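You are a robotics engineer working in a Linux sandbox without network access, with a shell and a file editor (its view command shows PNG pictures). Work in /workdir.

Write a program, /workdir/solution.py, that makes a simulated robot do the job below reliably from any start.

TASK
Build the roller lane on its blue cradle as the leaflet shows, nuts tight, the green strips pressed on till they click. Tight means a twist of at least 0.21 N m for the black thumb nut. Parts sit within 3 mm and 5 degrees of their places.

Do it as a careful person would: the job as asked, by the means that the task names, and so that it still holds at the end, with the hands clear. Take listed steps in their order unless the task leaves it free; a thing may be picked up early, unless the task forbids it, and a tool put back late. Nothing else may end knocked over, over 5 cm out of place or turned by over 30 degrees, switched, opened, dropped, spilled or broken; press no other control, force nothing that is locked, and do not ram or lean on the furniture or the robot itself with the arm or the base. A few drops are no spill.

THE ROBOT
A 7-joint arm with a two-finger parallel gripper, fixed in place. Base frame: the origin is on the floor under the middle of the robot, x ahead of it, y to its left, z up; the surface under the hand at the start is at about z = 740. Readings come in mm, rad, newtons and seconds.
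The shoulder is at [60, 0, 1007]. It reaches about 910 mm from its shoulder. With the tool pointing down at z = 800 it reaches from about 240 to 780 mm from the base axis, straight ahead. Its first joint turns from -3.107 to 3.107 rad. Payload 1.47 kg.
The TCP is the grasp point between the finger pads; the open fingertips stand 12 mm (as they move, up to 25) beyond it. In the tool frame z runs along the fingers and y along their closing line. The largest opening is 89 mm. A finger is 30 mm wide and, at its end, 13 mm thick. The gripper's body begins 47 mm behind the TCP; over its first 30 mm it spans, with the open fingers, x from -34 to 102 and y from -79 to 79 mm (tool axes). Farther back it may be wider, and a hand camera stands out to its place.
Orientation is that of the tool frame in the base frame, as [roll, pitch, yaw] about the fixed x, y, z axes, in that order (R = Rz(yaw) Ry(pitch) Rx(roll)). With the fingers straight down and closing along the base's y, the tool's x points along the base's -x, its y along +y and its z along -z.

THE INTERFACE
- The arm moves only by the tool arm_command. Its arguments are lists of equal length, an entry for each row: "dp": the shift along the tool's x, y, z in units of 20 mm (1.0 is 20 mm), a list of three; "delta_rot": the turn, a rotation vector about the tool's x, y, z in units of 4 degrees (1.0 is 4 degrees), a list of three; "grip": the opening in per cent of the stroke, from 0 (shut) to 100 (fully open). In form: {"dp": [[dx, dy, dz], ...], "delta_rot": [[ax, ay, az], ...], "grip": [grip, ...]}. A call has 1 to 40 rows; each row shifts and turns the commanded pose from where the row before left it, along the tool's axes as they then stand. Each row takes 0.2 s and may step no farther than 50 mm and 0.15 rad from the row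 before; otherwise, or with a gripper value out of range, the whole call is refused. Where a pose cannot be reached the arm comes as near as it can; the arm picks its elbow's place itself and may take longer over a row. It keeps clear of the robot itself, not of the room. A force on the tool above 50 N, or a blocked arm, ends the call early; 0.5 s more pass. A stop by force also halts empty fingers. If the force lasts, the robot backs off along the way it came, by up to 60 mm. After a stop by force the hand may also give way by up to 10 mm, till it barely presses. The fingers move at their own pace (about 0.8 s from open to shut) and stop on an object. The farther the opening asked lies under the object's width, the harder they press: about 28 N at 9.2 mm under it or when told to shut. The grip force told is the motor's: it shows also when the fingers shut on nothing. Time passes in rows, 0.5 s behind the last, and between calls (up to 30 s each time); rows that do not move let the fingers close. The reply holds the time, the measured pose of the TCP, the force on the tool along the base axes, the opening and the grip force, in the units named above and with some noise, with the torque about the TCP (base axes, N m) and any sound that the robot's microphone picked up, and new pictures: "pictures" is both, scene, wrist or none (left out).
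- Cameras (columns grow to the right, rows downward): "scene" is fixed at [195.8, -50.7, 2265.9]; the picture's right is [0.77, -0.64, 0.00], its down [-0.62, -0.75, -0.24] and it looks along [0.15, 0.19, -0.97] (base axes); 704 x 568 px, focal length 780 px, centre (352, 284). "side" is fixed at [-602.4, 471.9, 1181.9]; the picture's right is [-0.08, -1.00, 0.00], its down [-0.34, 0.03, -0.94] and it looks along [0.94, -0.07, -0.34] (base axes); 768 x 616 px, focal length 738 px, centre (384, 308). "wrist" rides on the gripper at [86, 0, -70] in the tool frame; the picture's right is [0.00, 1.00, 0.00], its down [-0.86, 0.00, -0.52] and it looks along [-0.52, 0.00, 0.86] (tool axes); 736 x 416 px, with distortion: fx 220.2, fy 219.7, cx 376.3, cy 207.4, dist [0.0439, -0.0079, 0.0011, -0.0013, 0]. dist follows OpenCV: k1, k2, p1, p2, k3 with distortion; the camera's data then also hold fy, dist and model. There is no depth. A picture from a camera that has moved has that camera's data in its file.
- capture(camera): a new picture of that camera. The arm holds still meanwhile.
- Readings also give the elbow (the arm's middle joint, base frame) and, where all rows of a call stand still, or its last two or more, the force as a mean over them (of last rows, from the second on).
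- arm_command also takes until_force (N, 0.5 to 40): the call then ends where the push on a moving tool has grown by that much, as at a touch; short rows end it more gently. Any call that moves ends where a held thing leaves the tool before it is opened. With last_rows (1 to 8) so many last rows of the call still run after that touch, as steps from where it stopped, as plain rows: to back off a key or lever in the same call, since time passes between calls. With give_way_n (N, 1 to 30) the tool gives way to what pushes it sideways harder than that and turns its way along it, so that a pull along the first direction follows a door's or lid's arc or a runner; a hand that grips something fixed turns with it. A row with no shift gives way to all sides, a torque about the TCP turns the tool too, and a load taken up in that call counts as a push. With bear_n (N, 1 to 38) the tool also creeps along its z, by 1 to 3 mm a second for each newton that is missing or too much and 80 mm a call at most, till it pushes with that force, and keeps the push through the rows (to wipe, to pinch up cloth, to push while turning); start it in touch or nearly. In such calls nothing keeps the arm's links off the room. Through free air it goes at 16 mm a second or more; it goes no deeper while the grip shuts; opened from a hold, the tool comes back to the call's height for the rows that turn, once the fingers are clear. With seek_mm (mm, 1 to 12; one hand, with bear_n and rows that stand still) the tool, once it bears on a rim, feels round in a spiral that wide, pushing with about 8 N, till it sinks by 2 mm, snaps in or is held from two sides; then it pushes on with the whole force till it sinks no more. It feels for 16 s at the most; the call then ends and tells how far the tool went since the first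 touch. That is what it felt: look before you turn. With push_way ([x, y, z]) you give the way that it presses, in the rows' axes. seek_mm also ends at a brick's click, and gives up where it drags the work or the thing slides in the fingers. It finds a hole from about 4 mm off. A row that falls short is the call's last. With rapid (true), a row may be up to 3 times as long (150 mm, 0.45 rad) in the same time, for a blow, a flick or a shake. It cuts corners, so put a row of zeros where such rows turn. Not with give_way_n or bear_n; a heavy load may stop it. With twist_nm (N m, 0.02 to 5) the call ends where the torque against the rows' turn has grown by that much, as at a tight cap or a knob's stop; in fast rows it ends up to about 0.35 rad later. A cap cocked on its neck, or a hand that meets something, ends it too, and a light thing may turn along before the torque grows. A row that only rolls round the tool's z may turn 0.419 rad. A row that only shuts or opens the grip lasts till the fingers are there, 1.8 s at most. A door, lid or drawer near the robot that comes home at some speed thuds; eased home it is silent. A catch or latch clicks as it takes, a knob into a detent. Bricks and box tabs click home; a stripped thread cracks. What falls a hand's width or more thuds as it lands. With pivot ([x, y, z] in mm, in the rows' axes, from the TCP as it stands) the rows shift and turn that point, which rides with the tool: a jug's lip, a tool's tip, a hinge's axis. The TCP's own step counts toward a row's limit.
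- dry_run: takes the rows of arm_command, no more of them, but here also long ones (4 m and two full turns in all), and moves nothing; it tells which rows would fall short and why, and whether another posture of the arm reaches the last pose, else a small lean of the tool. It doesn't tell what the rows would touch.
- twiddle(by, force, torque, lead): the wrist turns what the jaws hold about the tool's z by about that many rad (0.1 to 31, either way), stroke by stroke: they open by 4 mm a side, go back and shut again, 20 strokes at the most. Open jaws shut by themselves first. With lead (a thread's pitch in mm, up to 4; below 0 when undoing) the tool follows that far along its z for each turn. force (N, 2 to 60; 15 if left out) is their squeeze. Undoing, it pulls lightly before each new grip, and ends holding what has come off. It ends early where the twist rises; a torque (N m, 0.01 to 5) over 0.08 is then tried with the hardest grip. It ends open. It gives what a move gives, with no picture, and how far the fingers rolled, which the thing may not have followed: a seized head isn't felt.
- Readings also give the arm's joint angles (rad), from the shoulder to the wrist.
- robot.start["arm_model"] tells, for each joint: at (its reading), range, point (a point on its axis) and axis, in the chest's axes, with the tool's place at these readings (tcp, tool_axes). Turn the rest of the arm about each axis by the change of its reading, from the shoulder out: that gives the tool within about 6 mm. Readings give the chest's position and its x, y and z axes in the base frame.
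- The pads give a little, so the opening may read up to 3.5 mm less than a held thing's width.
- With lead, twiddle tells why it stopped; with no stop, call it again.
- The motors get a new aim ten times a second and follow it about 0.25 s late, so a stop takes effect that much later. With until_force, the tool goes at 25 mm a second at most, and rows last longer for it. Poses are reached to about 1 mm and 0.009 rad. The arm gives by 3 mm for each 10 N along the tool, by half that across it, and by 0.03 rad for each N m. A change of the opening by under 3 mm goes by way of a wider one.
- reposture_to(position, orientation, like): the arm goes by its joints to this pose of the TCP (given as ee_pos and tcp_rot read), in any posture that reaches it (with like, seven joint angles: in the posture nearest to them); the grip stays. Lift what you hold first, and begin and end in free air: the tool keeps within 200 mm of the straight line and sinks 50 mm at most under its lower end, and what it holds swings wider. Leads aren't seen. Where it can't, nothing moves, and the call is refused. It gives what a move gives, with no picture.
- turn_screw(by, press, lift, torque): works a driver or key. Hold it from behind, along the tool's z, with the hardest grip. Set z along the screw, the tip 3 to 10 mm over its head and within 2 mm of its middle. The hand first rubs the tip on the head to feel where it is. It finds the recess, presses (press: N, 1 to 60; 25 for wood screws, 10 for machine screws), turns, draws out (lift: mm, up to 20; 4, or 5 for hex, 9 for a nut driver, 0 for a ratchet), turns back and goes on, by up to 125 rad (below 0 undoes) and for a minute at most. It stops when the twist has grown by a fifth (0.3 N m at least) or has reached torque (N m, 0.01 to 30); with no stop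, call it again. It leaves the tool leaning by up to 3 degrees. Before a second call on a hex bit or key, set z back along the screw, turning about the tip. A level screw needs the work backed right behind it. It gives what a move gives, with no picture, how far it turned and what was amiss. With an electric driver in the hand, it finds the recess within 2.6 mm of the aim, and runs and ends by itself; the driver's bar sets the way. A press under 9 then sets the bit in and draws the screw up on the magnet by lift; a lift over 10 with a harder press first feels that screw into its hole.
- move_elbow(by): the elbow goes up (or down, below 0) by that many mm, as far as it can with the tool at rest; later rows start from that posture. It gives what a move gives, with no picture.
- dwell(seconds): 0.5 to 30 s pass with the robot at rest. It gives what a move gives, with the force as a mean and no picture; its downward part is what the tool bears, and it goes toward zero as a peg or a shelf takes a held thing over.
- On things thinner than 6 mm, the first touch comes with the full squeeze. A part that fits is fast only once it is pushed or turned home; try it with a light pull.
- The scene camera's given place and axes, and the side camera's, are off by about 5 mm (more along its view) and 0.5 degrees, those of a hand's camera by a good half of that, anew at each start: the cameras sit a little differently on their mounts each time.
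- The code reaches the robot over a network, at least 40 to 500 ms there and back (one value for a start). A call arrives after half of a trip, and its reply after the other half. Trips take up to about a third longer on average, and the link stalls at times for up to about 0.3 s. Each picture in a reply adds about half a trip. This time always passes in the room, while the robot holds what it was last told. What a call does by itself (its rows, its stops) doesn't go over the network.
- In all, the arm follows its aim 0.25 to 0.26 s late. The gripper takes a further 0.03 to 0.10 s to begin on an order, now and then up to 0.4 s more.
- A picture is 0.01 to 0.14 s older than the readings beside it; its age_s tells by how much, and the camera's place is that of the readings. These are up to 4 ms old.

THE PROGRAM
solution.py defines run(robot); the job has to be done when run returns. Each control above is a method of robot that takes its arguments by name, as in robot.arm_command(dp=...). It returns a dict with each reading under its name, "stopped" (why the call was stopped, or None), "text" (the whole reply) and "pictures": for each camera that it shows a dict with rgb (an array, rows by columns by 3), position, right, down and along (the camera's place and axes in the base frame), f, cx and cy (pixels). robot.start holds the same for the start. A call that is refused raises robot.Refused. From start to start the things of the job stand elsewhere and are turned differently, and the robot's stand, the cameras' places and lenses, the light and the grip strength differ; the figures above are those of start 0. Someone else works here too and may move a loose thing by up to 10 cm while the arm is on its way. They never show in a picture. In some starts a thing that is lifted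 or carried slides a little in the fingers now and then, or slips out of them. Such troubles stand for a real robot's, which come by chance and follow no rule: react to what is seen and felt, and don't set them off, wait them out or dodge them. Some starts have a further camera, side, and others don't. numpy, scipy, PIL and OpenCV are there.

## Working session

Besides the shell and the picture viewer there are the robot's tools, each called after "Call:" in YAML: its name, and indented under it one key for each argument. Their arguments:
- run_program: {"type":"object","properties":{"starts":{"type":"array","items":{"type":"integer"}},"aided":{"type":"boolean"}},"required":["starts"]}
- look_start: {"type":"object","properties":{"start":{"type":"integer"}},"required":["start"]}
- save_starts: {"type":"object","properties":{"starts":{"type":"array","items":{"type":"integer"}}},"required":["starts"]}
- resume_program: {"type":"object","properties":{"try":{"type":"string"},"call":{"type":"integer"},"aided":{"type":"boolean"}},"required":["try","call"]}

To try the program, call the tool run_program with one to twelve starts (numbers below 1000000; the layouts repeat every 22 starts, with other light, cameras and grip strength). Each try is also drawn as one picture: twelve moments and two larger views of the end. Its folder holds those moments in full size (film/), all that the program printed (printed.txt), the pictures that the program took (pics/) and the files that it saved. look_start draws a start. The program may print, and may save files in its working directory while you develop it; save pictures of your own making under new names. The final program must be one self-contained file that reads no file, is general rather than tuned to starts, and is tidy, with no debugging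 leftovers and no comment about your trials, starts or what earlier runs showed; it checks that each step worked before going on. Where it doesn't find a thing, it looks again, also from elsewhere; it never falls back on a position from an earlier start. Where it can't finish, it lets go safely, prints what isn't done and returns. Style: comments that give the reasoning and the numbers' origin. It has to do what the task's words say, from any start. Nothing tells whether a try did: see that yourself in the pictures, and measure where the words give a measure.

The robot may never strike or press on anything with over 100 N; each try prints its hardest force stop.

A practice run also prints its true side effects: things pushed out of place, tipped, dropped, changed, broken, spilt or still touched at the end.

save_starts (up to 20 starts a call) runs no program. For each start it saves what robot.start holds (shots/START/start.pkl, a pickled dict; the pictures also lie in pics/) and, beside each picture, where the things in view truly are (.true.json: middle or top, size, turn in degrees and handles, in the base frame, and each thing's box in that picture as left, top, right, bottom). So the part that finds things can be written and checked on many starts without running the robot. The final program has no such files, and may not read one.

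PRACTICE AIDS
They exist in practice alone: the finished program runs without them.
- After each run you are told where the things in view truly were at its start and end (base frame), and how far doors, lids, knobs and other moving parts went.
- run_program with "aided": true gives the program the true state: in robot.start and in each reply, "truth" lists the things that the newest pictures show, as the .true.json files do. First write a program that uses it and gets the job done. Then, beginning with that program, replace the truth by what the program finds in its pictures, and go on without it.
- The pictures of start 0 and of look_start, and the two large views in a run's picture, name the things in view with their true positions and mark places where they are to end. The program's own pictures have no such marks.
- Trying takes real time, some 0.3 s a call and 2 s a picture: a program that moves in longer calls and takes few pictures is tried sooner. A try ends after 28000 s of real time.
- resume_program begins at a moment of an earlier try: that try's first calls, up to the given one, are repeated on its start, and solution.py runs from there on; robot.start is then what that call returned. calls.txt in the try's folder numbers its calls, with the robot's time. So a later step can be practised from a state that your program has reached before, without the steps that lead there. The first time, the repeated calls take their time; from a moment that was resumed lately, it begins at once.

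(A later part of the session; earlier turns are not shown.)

```bash
cd /workdir; cat src/50_kinds.py src/60_bench.py
```

```text
# ---------------------------------------------------------------- how each part is found and handled

@dataclasses.dataclass(eq=False)
class Kind:
    name: str
    shape: Shape
    count: int = 1
    rests: tuple = ()          # poses in which it lies still, each with the height of the plane to seek it on
    span: int = 180            # degrees after which its outline from above repeats
    twin: np.ndarray = None    # a motion that leaves that outline the same, though not the thing
    least: float = 0.28        # the least product of plan score and outline match that counts as found
    grips: tuple = ()          # (cost, pose of the tool in its frame, its thickness between the pads)
    twists: tuple = ()         # (cost, turn of the tool that the shutting pads take out again, play a side)
    turns: tuple = (0, 180)    # turns about the upright in which it fits its seat
    entry: float = 0.0         # height over its seat at which it first meets the lane
    home: float = 0.0          # stopped higher than this over its seat, it is caught on something
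    sag: float = 0.0           # how far it can slide down between the pads unseen, beyond the 9 mm allowed for any
    probes: tuple = ()         # sideways shifts to try when it is caught

    def options(self):
        """Every grip with every twist, the cheapest first: cost, number of the grip, twist and opening."""
        return sorted(((cost + extra, i, twist, round(min(width + 2 * play, STROKE)))
                       for i, (cost, _, width) in enumerate(self.grips) for extra, twist, play in self.twists),
                      key=lambda option: option[0])


def grips(width, about, lows, xs, pitches, corner=15.0, extra=0.0):
    """Grips across y of the part's frame `about`, with the fingertips' lowest corner at the heights `lows`.

    They may be moved along the part by xs and pitched, which reaches farther but holds worse."""
    return [(extra + 0.5 * (low - lows[0]) + abs(x) / 16 + abs(pitch) / 10,
             about @ hand_down((x, 0, low + corner * abs(np.sin(np.radians(pitch)))), yaw, pitch)
             @ shift(z=-tip_depth(width)), width)
            for low, x, pitch, yaw in itertools.product(lows, both_ways(xs), both_ways(pitches), (0, 180))]


def twists(line, rolls, skews, plays):
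    """Turns of the tool about the gripped line and about the upright.  The pads turn the part to suit.

    Askew, the 30 mm wide pads need 0.26 mm more play for each degree, and the part shows them a wider face."""
    return [(abs(roll) / 5 + abs(skew) / 5 + k, frame(line) @ spin(2, skew) @ spin(0, roll) @ inv(frame(line)),
             play + 0.26 * abs(skew) + 0.0035 * skew ** 2)
            for roll, skew, (k, play) in itertools.product(both_ways(rolls), both_ways(skews), enumerate(plays))]


def both_ways(values):
    return sorted({sign * v for v in values for sign in (1, -1)}, key=abs)


def around(*radii):
    return [(0, 0)] + [(r * np.cos(t), r * np.sin(t)) for r in radii for t in np.arange(6) * np.pi / 3 + r]


def rollers(name, shape, count):
    # The fingertips go 7.7 mm past the axis, which leaves them 3 mm over the bench.  One that lies
    # close along the tray is taken by its end, or with the fingertips over the tray's floor.
    # The axle has 0.5 mm of play in its slots and the hubs 1 mm between the rails; if it misses either,
    # it stops 8 mm or more too high.  Only along the pads can it be off by more than seeking makes up for.
    return Kind(name, shape, count, rests=[(shift(z=11), 16), (shift(z=37), 37), (shift(z=56), 56)], twin=shift(z=11),
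                grips=grips(22, shift(), (-7.7, -5.5), (0, 14, 28), (10, 20, 30, 45))
                + grips(22, shift(), (-9,), (10, 24), (55,))
                + grips(22, shift(), (-7.7, -5.5, -3.5, -2), (0, 14, 28, 38, 47), (0,)),
                twists=twists((0, 0, 0), (0, 6, 12, 18), (0, 13, 26, 39, 50), (6, 3.5, 2)),
                entry=18, home=7, probes=[(x, 0) for x in both_ways((0, 2, 4, 7, 10))])


# How parts lie that have fallen over.  Taken with the tool leaning one way, and set down with it
# leaning the other way, they are upright again.
LYING_NUT = shift(-36.4, 0, 9.4) @ spin(1, 79.6)           # on the rims of its head and its stem
UPTURNED_NUT = shift(z=44) @ spin(1, 180)
LYING_STOP = shift(-45, 0, 7) @ spin(1, 90) @ spin(2, 90)
LYING_STRIP = shift(0, 11, 5) @ spin(0, 90)
ROUND = range(0, 360, 30)

RAILS = Kind("rail", RAIL, 2, rests=[(shift(z=z), z + 2) for z in (0, 16, 34, 50)], twin=shift(y=-16) @ spin(2, 180),
             grips=grips(3, shift(y=-29.5), (8,), (0, 40), (0, 10, 20)),
             twists=twists((0, -29.5, 20), (0, 4, 8), (0,), (9, 4)),
             turns=(0,), entry=19, home=8, sag=17, probes=around(1.2))
# A nut slides down its stud to 7.4 mm over the rail, where the thread takes it.
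NUTS = Kind("thumb nut", NUT, 4, span=360,
            rests=[(np.eye(4), 37), (shift(z=26.4), 63), (LYING_NUT, 15), (lifted(LYING_NUT, 16), 31),
                   (UPTURNED_NUT, 43), (lifted(UPTURNED_NUT, 12), 55)],
            grips=grips(30, shift(), (32.5,), (0,), (0, 10, 20, 30, 40), 0)
            + grips(30, inv(LYING_NUT), (5, 9, 11.5, 14), (0, 6, 12), (0, 10, 20), extra=3)
            + grips(19, inv(LYING_NUT) @ shift(-31), (5, 8, 10.5), (0, 5, 10), (0, 10, 20), extra=4)
            + grips(44, shift(z=22) @ spin(1, -90) @ spin(2, 90), (-5, -1, 3), (0, 5, 10), (0,), extra=5)
            + grips(19, inv(UPTURNED_NUT), (16,), (4,), (45,), extra=3),
            twists=[(k, spin(2, turn), play) for turn in ROUND for k, play in enumerate((8, 3, 1.5))],
            turns=ROUND, entry=17, home=12, probes=around(1.2))
WHITES, REDS = rollers("white roller", WHITE_ROLLER, 6), rollers("red roller", RED_ROLLER, 2)
# A strip's groove takes the rail from 1 mm off, and it clicks only within 3 mm of its place along it.
STRIPS = Kind("guide strip", STRIP, 2, rests=[(np.eye(4), 18), (LYING_STRIP, 8), (shift(z=64), 82)],
              grips=grips(10, shift(), (9,), (0, 30, 60), (0, 10, 20))
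              + grips(22, inv(LYING_STRIP), (2,), (0, 45, 88), (0, 10, 20)),
              twists=twists((0, 0, 15), (0, 6), (0,), (8, 4)),
              entry=9, home=13, sag=4,
              probes=sorted(itertools.product(both_ways((0, 3, 6, 9)), both_ways((0, 1, 2))),
                            key=lambda p: abs(p[0]) / 2.5 + abs(p[1]))[:17])
STOPS = Kind("end stop", STOP, 1, rests=[(shift(z=9), 60), (LYING_STOP, 10)], span=360, least=0.15,
             grips=grips(14, shift(), (48,), (0, 20), (0, 15, 30), 0)
             + grips(84, inv(LYING_STOP), (1.5,), (0,), (0, 40, 50), extra=3),
             twists=twists((0, 0, 56), (0,), (0,), (8, 4)), entry=21, home=12, probes=around(1.2))
CRADLES, HOLDERS = Kind("cradle", CRADLE), Kind("holder", HOLDER)
TRAYS = Kind("tray", TRAY, rests=[(np.eye(4), 9)], least=0.12)
LEAFLETS = Kind("leaflet", LEAFLET, rests=[(LEAFLET_LEAN, 0)], least=0.18,
                twin=inv(LEAFLET_LEAN) @ shift(y=143) @ spin(2, 180) @ LEAFLET_LEAN)
# Big pale things come first, so that their corners are not taken for rollers.
SOUGHT = [RAILS, LEAFLETS, STRIPS, STOPS, REDS, WHITES, NUTS, TRAYS]

ROLLER_ROW = [WHITES] * 4 + [REDS, WHITES, WHITES, REDS]           # on the leaflet, from the open end to the stop
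# The leaflet's steps 2 to 7, with each part's seat in the cradle's frame.  The nuts go crosswise.
STEPS = ([(RAILS, spin(2, side) @ shift(0, 79, 16)) for side in (0, 180)]
         + [(NUTS, shift(x, y, 19)) for x, y in STUDS]
         + [(kind, shift(x, 0, 37) @ spin(2, 90)) for x, kind in zip(SLOTS, ROLLER_ROW)]
         + [(STRIPS, shift(0, y, 44)) for y in (49.5, -49.5)]
         + [(STOPS, shift(178.6, 0, 7.5) @ spin(2, 90))])
LANE = Shape(boxes=[(-162, 162, -98, 98, 0, 66), (162, 192, -44, 44, 0, 74)])       # the room that it takes up


# ---------------------------------------------------------------- what lies where

SITE = (-660, 680), (-240, 520)                     # the part of the bench about the cradle that is in reach
LEVEL = (20, 20, 0.3, 0.2, 0.2, 10)                 # doubt about a thing that lies flat on the bench
LOOSE = (20, 20, 10, 8, 8, 10)                      # and about one that may lie on something


@dataclasses.dataclass(eq=False)
class Thing:
    kind: Kind
    pose: np.ndarray
    fitted: bool = False                            # it is built in
    put_by: bool = False                            # it lies where the robot has laid it down
    fast: bool = False                              # it has clicked, or has held against a pull
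    tried: list = dataclasses.field(default_factory=list)       # tool poses from which it could not be taken

    @property
    def middle(self):
        return apply(self.pose, self.kind.shape.middle)


def at_rest(T, rest):
    """The pose `rest` at the place and heading of T."""
    L = T @ inv(rest)
    return shift(*L[:2, 3], BENCH) @ spin(2, heading(L[:3, 0])) @ rest


def bottom(shape, T):
    return apply(T, shape.hull)[:, 2].min()


class Bench:
    """The things that are known, and the questions that can be asked about them."""

    def __init__(self):
        self.things, self.site, self.plan, self.inland = [], None, None, None

    def shapes(self, but=None):
        return [(t.kind.shape, t.pose) for t in self.things if t is not but]

    def forget(self, *things):
        self.things = [t for t in self.things if t not in things]

    def loose(self, kind=None):
        return [t for t in self.things if t.kind.grips and not t.fitted and kind in (None, t.kind)]

    def missing(self, kind):
        return kind.count - sum(t.kind is kind for t in self.things)

    def lacking(self):
        """The kinds of part of which not all are known."""
        return [kind for kind in SOUGHT if kind.grips and self.missing(kind)]

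    def room(self, shape, T, but=None, most=6.0):
        """How near the shape at T comes to the bench or to a known thing, up to `most`."""
        return min([bottom(shape, T) - BENCH + 1.5, most] + [gap(shape, T, *other, most) for other in self.shapes(but)])

    def match(self, thing, views):
        return match(thing.kind.shape, thing.pose, views, self.shapes(thing))

    def refit(self, thing, views, doubt, about, reach):
        """The thing's pose as the views show it, and how well they bear that out."""
        shape, others = thing.kind.shape, self.shapes(thing)
        poses = [fit(shape, thing.pose, views, doubt, about, others, reach)]
        if thing.kind in (RAILS, STRIPS):
            moved = slid(shape, poses[0], views)
            poses += [fit(shape, moved, views, doubt, about, others, reach)] if distance(moved, poses[0]) > 7 else []
        return max(((T, match(shape, T, views, others)[0]) for T in poses), key=lambda found: found[1])

    def follow(self, thing, views, reach):
        """Fits a thing that has at most been pushed about.  One view can tell that."""
        return self.refit(thing, views, LEVEL, frame(R=thing.pose[:3, :3].T), reach)

    def measure(self, thing, views, reach=10.0):
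        """Fits a thing that may also have been raised or tipped."""
        shape, others = thing.kind.shape, self.shapes(thing)
        views = sorted(views, key=lambda v: -v.sharpness(thing.middle))[:4]
        # Its height shows only from two sides.  From one, a shaded flank would pass for a smaller, farther thing.
        if sum(Outline(view, shape, thing.pose, others).share > 0.35 for view in views) < 2:
            return self.follow(thing, views, reach)
        T, agreement = self.refit(thing, views, LOOSE, np.eye(4), reach)
        # Lying flat is by far the likeliest, and a fit that takes it for granted is the more exact.
        for rest, _ in thing.kind.rests:
            level = at_rest(T, rest)
            # It may seem tipped by 7 degrees, and a long thing by 7 mm at its ends.
            if distance(level, T) < 2.5 and angle_between(level, T) < min(7, 400 / shape.radius):
                T = fit(shape, level, views, LEVEL, inv(rest), others, 0)
                return T, match(shape, T, views, others)[0]
        return T, agreement

    def valleys(self, views):
        """Poses in view between two built-in rollers, where a third does not stand out by its colour.

        It has sunk between them, or lies on both rails, or on one."""
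        laid = [t.pose for t in self.things if t.fitted and t.kind in (WHITES, REDS)]
        poses = [frame((A[:3, 3] + B[:3, 3]) / 2, A[:3, :3]) @ shift(x, 0, z) @ spin(2, yaw) @ spin(1, -1.3 * x)
                 for A, B in itertools.combinations(laid, 2) if distance(A, B) < 50
                 for x, z in ((0, 9), (0, 17), (8, 15), (-8, 15)) for yaw in (-5, 5)]
        return [T for T in poses if sum(view.sharpness(T[:3, 3]) > 0.5 for view in views) > 1]

    def credit(self, kind, T, views):
        """How far a guess at a lost part is to be believed, apart from its outline (0 to 1)."""
        seats = [self.things[0].pose @ seat for other, seat in STEPS if other is kind]
        seats += [t.pose for t in self.things if t.kind is HOLDERS and kind is STOPS]
        if any(distance(T, lifted(seat, 4)) < 8 for seat in seats):
            return 1.0
        # Anywhere else it can neither float nor sink into the lane by more than the error of its fit.
        sunk = min(gap(kind.shape, T, t.kind.shape, t.pose) for t in self.things if t.fitted) < -4
        if sunk or self.room(kind.shape, T, most=8) >= 8:
            return 0.4
        # From above, a round shadow differs from an upright nut only in having no stem.
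        if kind is NUTS and T[2, 2] > 0.9 and match(NUT.coats[1], T, views, self.shapes())[0] < 0.1:
            return 0.6
        return 1.0

    def guesses(self, kind, plan, anywhere, hints=()):
        """Where more of the kind may be, each with how well that is borne out, the best first."""
        found, count = [], self.missing(kind) + 2
        reach = 40 if kind is LEAFLETS else 10                      # no level plane shows the leaflet sharply
        alike = (kind.shape.colour, "yellow" if kind is NUTS else None)
        taken = [(t.kind.shape, t.pose) for t in self.things if t.kind is not HOLDERS and t.kind.shape.colour in alike]
        for rest, height in kind.rests if anywhere else kind.rests[:1]:
            span = 1 if kind is NUTS and abs(rest[2, 2]) > 0.9 else kind.span          # upright, it is round
            for score, T in plan.candidates(kind.shape, rest, height, span, count, taken, not anywhere):
                for start in [T] if kind.twin is None else [T, T @ kind.twin]:
                    if not anywhere or self.on_bench(T):
                        pose, agreement = self.measure(Thing(kind, start), plan.views, reach)
                        found.append((score * agreement, pose))
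        if anywhere:
            # These have no score from the plan.  One that is there agrees by 0.7, else by 0.4 at most.
            for T in list(hints) + (self.valleys(plan.views) if kind in (WHITES, REDS) else []):
                pose, agreement = self.measure(Thing(kind, T), plan.views, 5)
                found.append((agreement / 2, pose))
            found = [(quality * self.credit(kind, T, plan.views), T) for quality, T in found]
        known, best = [t.pose for t in self.things if t.kind is kind], []
        for quality, pose in sorted(found, key=lambda f: -f[0]):
            if not plan.overlaps(kind.shape, pose, known):
                known.append(pose)
                best.append((quality, Thing(kind, pose)))
        return best

    def plan_of(self, views, near=None, half=300):
        """The views' plan of the whole site, or of a square about a point."""
        area = SITE if near is None else [(c - half, c + half) for c in apply(inv(self.site), near)[:2]]
        return Plan(views, self.site, *area)

    def discover(self, plan, kinds=SOUGHT, anywhere=False, hints=()):
        """Seeks what is missing as it is laid out at first; `anywhere` also fallen over and on other things.

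        Returns the guesses that were too doubtful, each with its quality."""
        doubtful = []
        for kind in filter(self.missing, kinds):
            for quality, thing in self.guesses(kind, plan, anywhere, hints)[:self.missing(kind)]:
                if quality <= kind.least:
                    doubtful.append((quality, thing))
                    continue
                self.things.append(thing)
                # Away from the lane, the stop stands upright only in its holder.
                if kind is STOPS and thing.pose[2, 2] > 0.99 and gap(STOP, thing.pose, LANE, self.things[0].pose) > 0:
                    self.things = [t for t in self.things if t.kind is not HOLDERS] + [Thing(HOLDERS, thing.pose)]
        return doubtful

    def track_tray(self, views):
        """The tray stands loose, and a finger may have pushed it.  In its place it matches by over 0.4."""
        for tray in [t for t in self.things if t.kind is TRAYS and self.match(t, views)[1] > 0.5]:
            pose, agreement = self.follow(tray, views, 10)
            if agreement > 0.3:
                tray.pose = pose
            else:
                self.forget(tray)
                self.discover(self.plan_of(views, tray.middle), [TRAYS])
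                self.things += [tray] * self.missing(TRAYS)

    def recheck(self, views, near=None):
        """Forgets the loose things (about that point) which are in plain view and yet not there."""
        self.track_tray(views)
        gone = []
        for thing in self.loose():
            if near is None or np.linalg.norm(thing.middle - near) < 110 + thing.kind.shape.radius:
                agreement, share = self.match(thing, views)
                if share > 0.6 and agreement < 0.4:
                    thing.pose, agreement = self.measure(thing, views)
                    gone += [thing] if agreement < 0.4 else []
        self.forget(*gone)
        return gone

    def chart(self, views):
        """Notes how far each spot of the site is from the bench's edges.  Things on the bench count as bench."""
        self.plan = plan = Plan(views, self.site, *SITE, cell=5.0)
        top = np.uint8(cv2.blur(plan.layer(0, "brown")[0], (5, 5)) > 0.4)
        for shape, T in self.shapes():
            top |= cv2.dilate(plan.footprint(shape, T), np.ones((5, 5)))
        top = cv2.morphologyEx(top, cv2.MORPH_CLOSE, np.ones((7, 7)))
        self.inland = cv2.distanceTransform(np.pad(top, 1), cv2.DIST_L2, 3)[1:-1, 1:-1] * plan.cell

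    def on_bench(self, T, margin=5):
        away = np.linalg.norm(self.plan.xy - apply(inv(self.site), T[:3, 3])[:2], axis=2)
        return self.inland.flat[away.argmin()] > margin

    def ways_out(self, thing):
        """Shifts that bring a thing into the open, the best first, each with the stroke of a finger on its top.

        Lengthwise it slides along with the finger.  Sideways a round thing rolls, and goes half as far."""
        shape, ways = thing.kind.shape, []
        lengthwise = heading(thing.pose[:3, np.argmax(shape.hi - shape.lo)])

        def room(T, lift):
            return min(gap(shape, lifted(T, lift), *other, 25) for other in self.shapes(thing))

        for turn in (0, 180, -10, 10, 170, 190) + ((90, 270) if shape.cylinders else ()):
            rolls = turn in (90, 270)
            for length in (4, 8, 12) if rolls else range(15, 250, 15):
                way = apply(spin(2, lengthwise + turn), (length, 0, 0))
                T = frame(way) @ thing.pose
                if room(T, 2) < min(room(thing.pose, 2), 0) - 2 or not self.on_bench(T, 45):
                    break
                ways.append((length / 25 + 2 * bool(turn % 90) - room(T, 9), way, way * (1 + rolls)))
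        return [way[1:] for way in sorted(ways, key=lambda way: way[0])]

    def free_spots(self, thing, rest, lane, shoulder, count=30):
        """Poses in which the thing can be put by: well on the bench, clear of all else, near the robot."""
        plan, shape, spots = self.plan, thing.kind.shape, []
        taken = plan.footprint(LANE, lane)
        for other in self.shapes(thing):
            taken |= plan.footprint(*other)
        room = np.minimum(cv2.distanceTransform(1 - taken, cv2.DIST_L2, 3) * plan.cell, self.inland / 2.5)
        half = plan.cell * int(shape.radius / plan.cell + 8)
        stencil = Plan([], np.eye(4), (-half, half + 1), (-half, half + 1), plan.cell)
        away = np.linalg.norm(plan.xy - apply(inv(self.site), shoulder)[:2], axis=2)
        for yaw in range(0, 180, 30):
            clear = cv2.erode(room, stencil.footprint(shape, spin(2, yaw) @ rest), borderValue=0)
            # Laid square to the bench's front edge, a roller cannot roll toward it.
            cost = np.abs(away - 470) + 8 * np.maximum(35 - clear, 0) + abs(yaw - 90)
            cost[(clear < 15) | (away > 700)] = np.inf
            while np.isfinite(cost.min()):
                xy = plan.xy[np.unravel_index(cost.argmin(), cost.shape)]
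                spots.append((cost.min(), self.site @ shift(*xy) @ spin(2, yaw)))
                cost[np.linalg.norm(plan.xy - xy, axis=2) < 80] = np.inf
        return [T @ spin(2, side) @ rest for _, T in sorted(spots, key=lambda s: s[0])[:count] for side in (0, 180)]
```

```bash
cd /workdir; cat src/70_hand.py
```

```text
# ---------------------------------------------------------------- looking, carrying and gripping

FLATTEST = -np.cos(np.radians(59))                  # leaning more, the gripper's body would touch the bench
AWKWARD = 6.0                                       # a grasp that costs more only lays the part down in the open
RISKY = 16.0                                        # one that costs more than this may shoot it out of the pads


@dataclasses.dataclass
class Grasp:
    cost: float
    tool: np.ndarray           # where the hand shuts
    grip: np.ndarray           # the tool's pose in the part's frame once it has shut
    width: int                 # of the part between the pads
    opening: int
    goal: np.ndarray           # where the part is to go


class Worker:
    """The arm and the hand camera at the bench."""

    def __init__(self, robot):
        self.robot, self.arm, self.bench, self.camera = robot, Arm(robot), Bench(), Camera()
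        self.kin, self.cradle = self.arm.kin, None
        self.held, self.grip, self.width, self.havens = None, None, None, None
        self.doubted = np.eye(4)                       # where a part last seemed to have gone from under the hand

    # -- getting about

    def bodies(self):
        """The shapes that move with the tool, each with its pose in the tool frame."""
        load = [(self.held.kind.shape, shift(z=self.held.kind.sag) @ inv(self.grip))] if self.held else []
        return [(hand(round(self.arm.width)), np.eye(4))] + load

    def travel(self, goal):
        """Up, across and down, as low as passes everything: what slips from there does not fall far."""
        bench, start, bodies = self.bench, self.arm.aim, self.bodies()
        margin = 14 if self.held else 6                # a held part may have slid down or tipped

        def over(T, height):
            return lifted(T, max(0, BENCH + height - min(bottom(s, T @ D) for s, D in bodies)))

        # At 50 mm it passes over a nut that someone has moved, and at 80 mm over any part.
        for over_cradle, height in itertools.product((False, True), range(50, 320, 15)):
            A, B = over(start, height), over(goal, height)
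            # Over the cradle there is room to turn even a rail round.
            hub = [frame((*bench.site[:2, 3], T[2, 3]), T[:3, :3]) for T in (A, B)] if over_cradle else []
            stops = [A] + hub + [B]
            way = [T for P, Q in zip(stops, stops[1:]) for T in self.kin.between(P, Q, 15, 4, self.arm.roll)]
            if all(bench.room(s, T @ D, self.held, margin) >= margin for T in way[::-4] + way for s, D in bodies) \
                    and all(self.kin.solve(T) is not None for T in way[::-8]):
                for T in stops + [over(goal, min(height, 80))]:
                    if distance(T, self.arm.aim) > 0.2 or angle_between(T, self.arm.aim) > 0.1:
                        self.arm.move(T, 25 if self.held else 40)
                return self.arm.lower(self.arm.aim[2, 3] - goal[2, 3])
        raise Trouble("there is no clear way")

    def unwind(self):
        """The arm picks its elbow's place itself, and near the robot may wind its first, third and fifth joints
        up against each other.  Beyond a quarter turn it does not come back, and loses reach."""
        if max(np.abs(self.arm.reply["joint angles"])[[2, 4]]) > 1.3 and self.cradle:
            arm, middle = self.arm, self.cradle.middle
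            high = hand_down(middle + 280 * UP, self.toward_robot(middle))      # the tool strays as the posture changes
            try:
                self.travel(high)
            except Trouble:                            # folded up against the robot, it can still go up and outward
                way = 150 * UP + 100 * unit((arm.pose[:3, 3] - self.kin.shoulder) * (1, 1, 0))
                arm.move(frame(way) @ arm.aim, 20)
            arm.repose(high)

    def capture(self):
        picture = self.robot.capture(camera="wrist")["pictures"]["wrist"]
        return View(picture, self.camera, (hand(round(self.arm.width)), self.arm.pose))

    def look(self, point, facing, away, side=0.0, leans=(0, 15, 30, 40, -15, -30), high=12):
        """A view, as a list, of the point from `away` mm; empty if the arm gets to no such place.

        The fingers fill the picture's lower part, so the point is put `high` degrees over its middle."""
        self.unwind()
        eye = apply(spin(1, high - CAMERA_SLANT), (0, side, -away))
        for lean in leans:
            T = hand_down(point, facing, lean) @ frame(eye - CAMERA_AT)
            # A wrist that is nearly straight may flip over.
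            if self.kin.reaches(T, bend=0.15) and self.bench.room(hand(round(self.arm.width)), T, most=20) >= 20:
                with contextlib.suppress(Trouble):
                    self.travel(T)
                    return [self.capture()]
        return []

    def toward_robot(self, point):
        return self.kin.bearing(point) + 180

    def look_about(self, point, away):
        """Views of the point from three places in a triangle, so that any edge is seen from two sides."""
        facing = self.toward_robot(point)
        for away in (away, away + 50):
            views = self.look(point, facing, away, leans=(36, 28, 20), high=24) \
                or self.look(point, facing, away, leans=(-22,))
            views += self.look(point, facing, away, -0.35 * away) + self.look(point, facing, away, 0.35 * away)
            if len(views) > 1:
                return views
        raise Trouble("the camera does not get there")

    def look_closely(self, thing, away=175):
        return self.look_about(thing.middle, away + 0.3 * thing.kind.shape.radius)

    # -- finding things

    def spot_cradle(self, views, near):
        """The cradle's pose if the views show it within 300 mm of that frame, else None."""
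        for _, T in Plan(views, near, (-300, 300), (-300, 300)).candidates(CRADLE, np.eye(4), 10, 360, 1):
            T = fit(CRADLE, T, views, LEVEL)
            if match(CRADLE, T, views)[0] > 0.5:
                return T
        return None

    def find_cradle(self):
        """Seeks the cradle in the start's pictures, else from a ring of places, and takes a look at it."""
        start, kin = self.robot.start, self.kin
        views = [View(picture, Camera(), (hand(round(start["width"])), pose_of(start)) if name == "wrist" else None)
                 for name, picture in start["pictures"].items()]
        # Nothing is known yet of what stands on the bench; the leaflet, 264 mm high, is the tallest thing.
        self.arm.move(lifted(self.arm.aim, max(1, BENCH + 310 - self.arm.aim[2, 3])))
        self.arm.jaws(0)
        self.bench.site = shift(*self.arm.aim[:2, 3], BENCH)
        for bearing in (None, 0, 45, -45, 90):
            if bearing is not None:
                point = apply(shift(*kin.shoulder[:2], BENCH) @ spin(2, bearing), (450, 0, 0))
                views = self.look(point, bearing + 180, 380, leans=(15, 30))
            plan = Plan(views, shift(*kin.shoulder[:2], BENCH), (-400, 800), (-800, 800), 5.0)
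            for _, guess in plan.candidates(CRADLE, np.eye(4), 10, 360, 1) if views else ():
                above = self.look(guess[:3, 3], self.toward_robot(guess[:3, 3]), 380, leans=(15, 30, 0))
                T = self.spot_cradle(above, guess) if above else None
                if T is not None:
                    return T
        raise Trouble("the cradle was not found")

    def track_cradle(self, views):
        """The cradle stands loose: it creeps as parts go on, and someone may move it.  What is on it goes along."""
        bench, cradle = self.bench, self.cradle
        T, agreement = bench.follow(cradle, views, 4)
        if agreement < 0.4:
            views = self.look_about(cradle.middle, 290)
            T, agreement = bench.follow(cradle, views, 10)
            T = T if agreement >= 0.4 else self.spot_cradle(views, cradle.pose)
        if T is None:
            raise Trouble("the cradle was not found")
        motion = T @ inv(cradle.pose)
        for thing in bench.things:
            if thing.fitted:
                thing.pose = motion @ thing.pose

    def overview(self):
        """Views of the whole bench from high up, which keeps the hand over the leaflet."""
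        views = []
        for x, y in ((-380, 0), (-380, 210), (0, 190), (380, 210), (380, 0), (0, 0)):
            point = apply(self.bench.site, (x, y, 0))
            for nearer in (0, 80, 160):
                aim = point + nearer * unit((self.kin.shoulder - point) * (1, 1, 0))
                view = self.look(aim, self.toward_robot(aim), 375, leans=(18, 30, 0))
                views += view
                if view:
                    break
        return views

    def survey(self):
        """Finds the cradle, sets the hand camera right by it, and finds all the other things."""
        bench, cradle = self.bench, self.find_cradle()
        bench.site = cradle if apply(inv(cradle), self.kin.shoulder)[1] < 0 else cradle @ spin(2, 180)
        self.arm.repose(self.arm.aim)
        views = self.overview()
        # Seen from all round, an error of the camera's mount shows apart from the cradle's own place.
        point = apply(cradle, (20, 0, 16))
        for turn, lean in ((-125, 0), (-65, 25), (0, -10), (65, 25), (125, 0)):
            views += self.look(point, self.toward_robot(point) + turn, 215, leans=(lean, 10))
        cradle = fit(CRADLE, fit(CRADLE, cradle, views, LEVEL), views, LEVEL, reach=5, calibrate=True)
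        if min(match(CRADLE, cradle, [view])[0] for view in views[-5:]) < 0.5:
            self.camera.mount = np.zeros(6)
            raise Trouble("the cradle did not stay in its place")
        self.cradle = Thing(CRADLES, cradle, fitted=True)
        bench.things.append(self.cradle)
        bench.discover(bench.plan_of(views))
        bench.chart(views)
        # The hand could run into a thing that it does not know of.
        if any(map(bench.missing, SOUGHT)):
            self.search()

    def search(self, near=None):
        """Looks for what is missing: about the place where it was last known, then all over the bench."""
        bench, doubtful = self.bench, []
        self.arm.jaws(0)
        for point in ([] if near is None else [near]) + [None]:
            views = self.overview() if point is None else self.look_about(np.r_[point[:2], BENCH], 270)
            bench.recheck(views, point)
            plan = bench.plan_of(views, point)
            bench.discover(plan, [LEAFLETS, TRAYS])
            # It may lie among other things, or in an odd pose, so a part is believed only from close by.
            for kind in bench.lacking():
                for _, guess in bench.guesses(kind, plan, anywhere=True)[:2 if point is not None else 4]:
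                    with contextlib.suppress(Trouble):
                        if bench.missing(kind):
                            close = bench.plan_of(self.look_closely(guess), guess.middle, 60 + kind.shape.radius)
                            doubtful += bench.discover(close, [kind], anywhere=True, hints=[guess.pose])
            if not bench.lacking():
                return
        # It is nowhere to be seen clearly, so it is likeliest where it is half hidden or in deep shade.
        for quality, thing in sorted(doubtful, key=lambda d: -d[0]):
            if quality > thing.kind.least / 2 and bench.missing(thing.kind) and self.plan(thing, [thing.pose], RISKY):
                bench.things.append(thing)

    def lose(self, thing, why):
        """Forgets where a thing was and seeks it; the step then starts afresh."""
        self.bench.forget(thing)
        self.search(thing.middle)
        raise Trouble(f"the {thing.kind.name} {why}")

    # -- picking up

    def hand_room(self, thing, opening, T):
        """The room that the hand has at T, and on the last of its way there, from all but that thing."""
        return min(self.bench.room(hand(opening), lifted(T, dz), thing) for dz in (0, 12, 30))

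    def can_let_go(self, thing, width, T):
        need = 0.5 if T[2, 2] < FLATTEST else 5.5      # a hand that is nearly level comes down on its side
        return T[2, 2] < -0.1 and self.kin.reaches(T) and self.hand_room(thing, min(width + 6, STROKE), T) > need

    def plan(self, thing, goals, worst=np.inf):
        """The best grasp with which the thing can be taken from where it lies to one of the goals, or None."""
        kind, bench, kin = thing.kind, self.bench, self.kin
        near = [(shape, inv(T)) for shape, T in bench.shapes(thing) if gap(shape, T, kind.shape, thing.pose, 45) < 45]
        lies = bench.room(kind.shape, lifted(thing.pose, 2), thing, 0)

        @functools.lru_cache(maxsize=None)
        def goal_for(i):
            _, grip, width = kind.grips[i]
            # The goals come best first, but one that spares the last joint a quarter turn moves up by 20.
            for k in sorted(range(len(goals)), key=lambda k: k + 10 * (abs(kin.roll(goals[k] @ grip)) // 45)):
                if self.can_let_go(thing, width, goals[k] @ grip):
                    return goals[k]
            return None

        best = None
        for cost, i, twist, opening in kind.options:
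            if cost >= worst:
                break
            _, grip, width = kind.grips[i]
            tool = thing.pose @ twist @ grip
            cost += abs(kin.roll(tool)) / 100 + 3 * sum(distance(tool, T) < 8 for T in thing.tried)
            # The quick tests come first.
            if cost >= worst or tool[2, 2] > FLATTEST or bottom(hand(opening), tool) < BENCH + 0.5 \
                    or any(shape.gap(apply(D @ tool, fingers(opening)), 1) < 0.5 for shape, D in near) \
                    or goal_for(i) is None or not kin.reaches(tool) or not kin.reaches(lifted(tool, 60)):
                continue
            spare = min(self.hand_room(thing, opening, tool),
                        *(bench.room(shape, tool, thing) for shape in (hand(width), jaw_space(opening))))
            # A part that the pads turn must have room for that.
            turned = bench.room(kind.shape, lifted(thing.pose @ twist, 2), thing, 0)
            cost += 2 * max(3.5 - spare, 0) + max(lies - turned, 0)
            if spare > 0.5 and cost < worst and gap(hand(opening), tool, kind.shape, thing.pose) > 0.5:
                best, worst = Grasp(cost, tool, grip, width, opening, goal_for(i)), cost
        return best

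    def hover(self, thing, grasp):
        """How far over the grasp the open fingers are clear of the thing's top."""
        return apply(thing.pose, thing.kind.shape.hull)[:, 2].max() + 10 - bottom(hand(grasp.opening), grasp.tool)

    def approach(self, thing, goals, worst):
        """Measures the thing anew and brings the open hand over it.  Tells the grasp, if there is one."""
        arm, bench, kind = self.arm, self.bench, thing.kind
        arm.jaws(kind.grips[0][2] + 12)
        views = self.look_closely(thing)
        self.unwind()
        arm.repose(arm.aim)
        pose, agreement = bench.measure(thing, views)
        if agreement < 0.35:
            self.lose(thing, "was not where it had been")
        thing.pose = pose
        if bench.recheck(views, thing.middle):
            self.search(thing.middle)
        if thing not in bench.things:
            raise Trouble(f"the {kind.name} had to be sought anew")
        grasp = self.plan(thing, goals, worst)
        if grasp is None:
            return None
        arm.jaws(grasp.opening)
        self.travel(lifted(grasp.tool, self.hover(thing, grasp)))
        # Someone may have moved it while the hand was on its way.  If it was then found at the same
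        # place again, the hand's shade had only made it seem so.
        views.append(self.capture())
        seen, agreement = bench.follow(thing, views[-1:], 15)
        if (agreement < 0.4 or distance(seen, pose) > 5 or angle_between(seen, pose) > 5) \
                and distance(pose, self.doubted) > 5:
            self.doubted = pose
            self.lose(thing, "was not under the hand")
        thing.pose = bench.measure(thing, views, 4)[0]
        grasp.tool = thing.pose @ inv(pose) @ grasp.tool
        return grasp

    def pick(self, thing, goals, worst=np.inf):
        """Takes the thing up so that it can go to one of the goals, and tells which; None if no grasp allows that."""
        arm, kind, grasp = self.arm, thing.kind, self.approach(thing, goals, worst)
        if grasp is None:
            return None
        rise = self.hover(thing, grasp)
        arm.settle(lifted(grasp.tool, rise - 6))
        thing.tried.append(grasp.tool)
        arm.lower(rise - 6)
        arm.jaws(0)
        # The pads centre the part and square it to them; along them it stays as it lay.
        slack = (inv(grasp.tool) @ arm.pose)[:3, 3]
        self.held, self.width, self.havens = thing, grasp.width, self.havens_for(thing, thing.pose)
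        self.grip = grasp.grip @ shift(slack[0], 0, slack[2])
        self.check_hold()
        # Straight out of its holder or notch.  No part weighs over 3 N, so one that pulls back is fast.
        if arm.feel(45 if kind is STOPS else 20, 9, 5) and self.holds():
            thing.fast = True
            self.let_go()
            raise Trouble(f"the {kind.name} is held fast")
        self.check_hold()
        thing.tried.clear()
        return grasp.goal

    def holds(self):
        # The pads give, so the opening reads up to 3.5 mm less than the part's width.
        return max(self.width - 4, 1.5) < self.arm.width < self.width + 2.5

    def check_hold(self):
        self.held.pose = self.arm.pose @ inv(self.grip)
        if not self.holds():
            raise Trouble(f"the {self.held.kind.name} is not in the fingers")

    def carry(self, goal, height):
        """Brings the held part over its goal, and sees there how it sits in the fingers by now."""
        self.travel(lifted(goal, height) @ self.grip)
        self.check_hold()
        view, shape = self.capture(), self.held.kind.shape
        # The camera looks along a rail or strip, which hides a slide.  The seat levels those by touch.
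        if shape.radius < 100:
            slide = slide_in_fingers(shape, self.held.pose, self.arm.pose @ shift(z=17), view)
            if np.linalg.norm(slide[:3, 3]) > 1.6 or angle_between(slide, np.eye(4)) > 2.5:    # less is noise
                self.grip = self.grip @ shift(z=17) @ inv(slide) @ shift(z=-17)
        return view

    def let_go(self):
        """Opens just enough to free the part, and draws the fingers back."""
        thing, self.held = self.held, None
        thing.pose = self.arm.pose @ inv(self.grip)
        self.arm.jaws(min(self.width + 6, STROKE))
        self.arm.move(self.arm.aim @ shift(z=-30), 8)

    def put_down(self, goal):
        """Sets the held part down by feel."""
        thing = self.held
        height = (35 if thing.kind is STOPS else 20) + thing.kind.sag      # clear of its holder or of a notch
        self.carry(goal, height)
        self.arm.settle(lifted(goal, height - 4) @ self.grip)
        self.arm.feel(-height - 2, 4, 2)
        self.check_hold()
        self.let_go()
        thing.pose = goal                              # an early touch only means that it had slid down

    def drag(self, thing):
        """Draws a part that the fingers cannot get round into the open, with the shut fingertips on its top."""
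        arm, bench, start = self.arm, self.bench, thing.pose
        body, ways = apply(start, thing.kind.shape.corners[0]), bench.ways_out(thing)
        top = np.r_[body[:, :2].mean(0), body[:, 2].max() + tip_depth(0)]

        def frees(way):
            thing.pose = frame(way[0]) @ start
            grasp, thing.pose = self.plan(thing, [thing.pose], AWKWARD), start
            return grasp is not None

        for way, stroke in itertools.chain(filter(frees, ways), ways):
            for x, y, turn in itertools.product(both_ways((0, 5, 9)), both_ways((0, 5, 9)), (0, 90, 180, 270)):
                T = hand_down(top, heading(way) + turn) @ shift(x, y)
                path = [T] + self.kin.between(T, frame(stroke) @ T, 10)
                # What rolls must stay under the fingertips, which together measure 30 by 26 mm.
                if (np.abs(apply(inv(path[-1]), top + way)[:2]) < (14, 12)).all() \
                        and all(bench.room(hand(0), P, thing) > 1.5 for P in path) \
                        and self.kin.reaches(T) and self.kin.reaches(path[-1]):
                    arm.jaws(0)
                    self.travel(lifted(T, 15))
                    arm.settle(lifted(T, 12))
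                    arm.feel(-25, 3)
                    arm.wipe(stroke, 5)
                    arm.move(lifted(arm.aim, 30), 8)
                    thing.pose = frame(way) @ start
                    return
        raise Trouble(f"there is no way to get at the {thing.kind.name}")

    def put_by(self, thing):
        """Moves a thing to a free spot near the robot; one that has fallen over, upright if that can be done."""
        kind, shoulder = thing.kind, self.kin.shoulder
        rests = {NUTS: [np.eye(4), LYING_NUT], STRIPS: [np.eye(4), LYING_STRIP], STOPS: [LYING_STOP]}
        for rest in rests.get(kind, [kind.rests[0][0]]):
            # With its top to one side, a lying part is taken next by a hand that leans sideways, which suits the wrist.
            spots = [T for T in self.bench.free_spots(thing, rest, self.cradle.pose, shoulder)
                     if rest[2, 2] > 0.9 or abs(T[:2, 2] @ unit(shoulder[:2] - T[:2, 3])) < 0.45]
            goal = self.pick(thing, spots, RISKY)
            if goal is not None:
                thing.put_by = True
                return self.put_down(goal)
        self.drag(thing)
        raise Trouble(f"the {kind.name} had to be drawn into the open")

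    def havens_for(self, thing, origin):
        """Yields, without end, poses in which the held part can be laid down again; each is tried once in turn.

        Where it came from is the best, unless that was on the lane, where it had only fallen."""
        kind = thing.kind
        rest = min((rest for rest, _ in kind.rests), key=lambda T: round(angle_between(at_rest(origin, T), origin)))
        if gap(kind.shape, origin, LANE, self.cradle.pose) > 0:
            yield origin
        while True:
            yield from (T for T in self.bench.free_spots(thing, rest, self.cradle.pose, self.kin.shoulder)
                        if self.can_let_go(thing, self.width, T @ self.grip))
            yield origin

    def empty_hand(self):
        """After a mishap: lays down the part that is still held, or seeks the one that was lost."""
        thing = self.held
        if thing is not None and self.holds():
            self.put_down(next(self.havens))
        elif thing is not None:
            self.let_go()
            self.bench.forget(thing)
            self.search(thing.middle)
```

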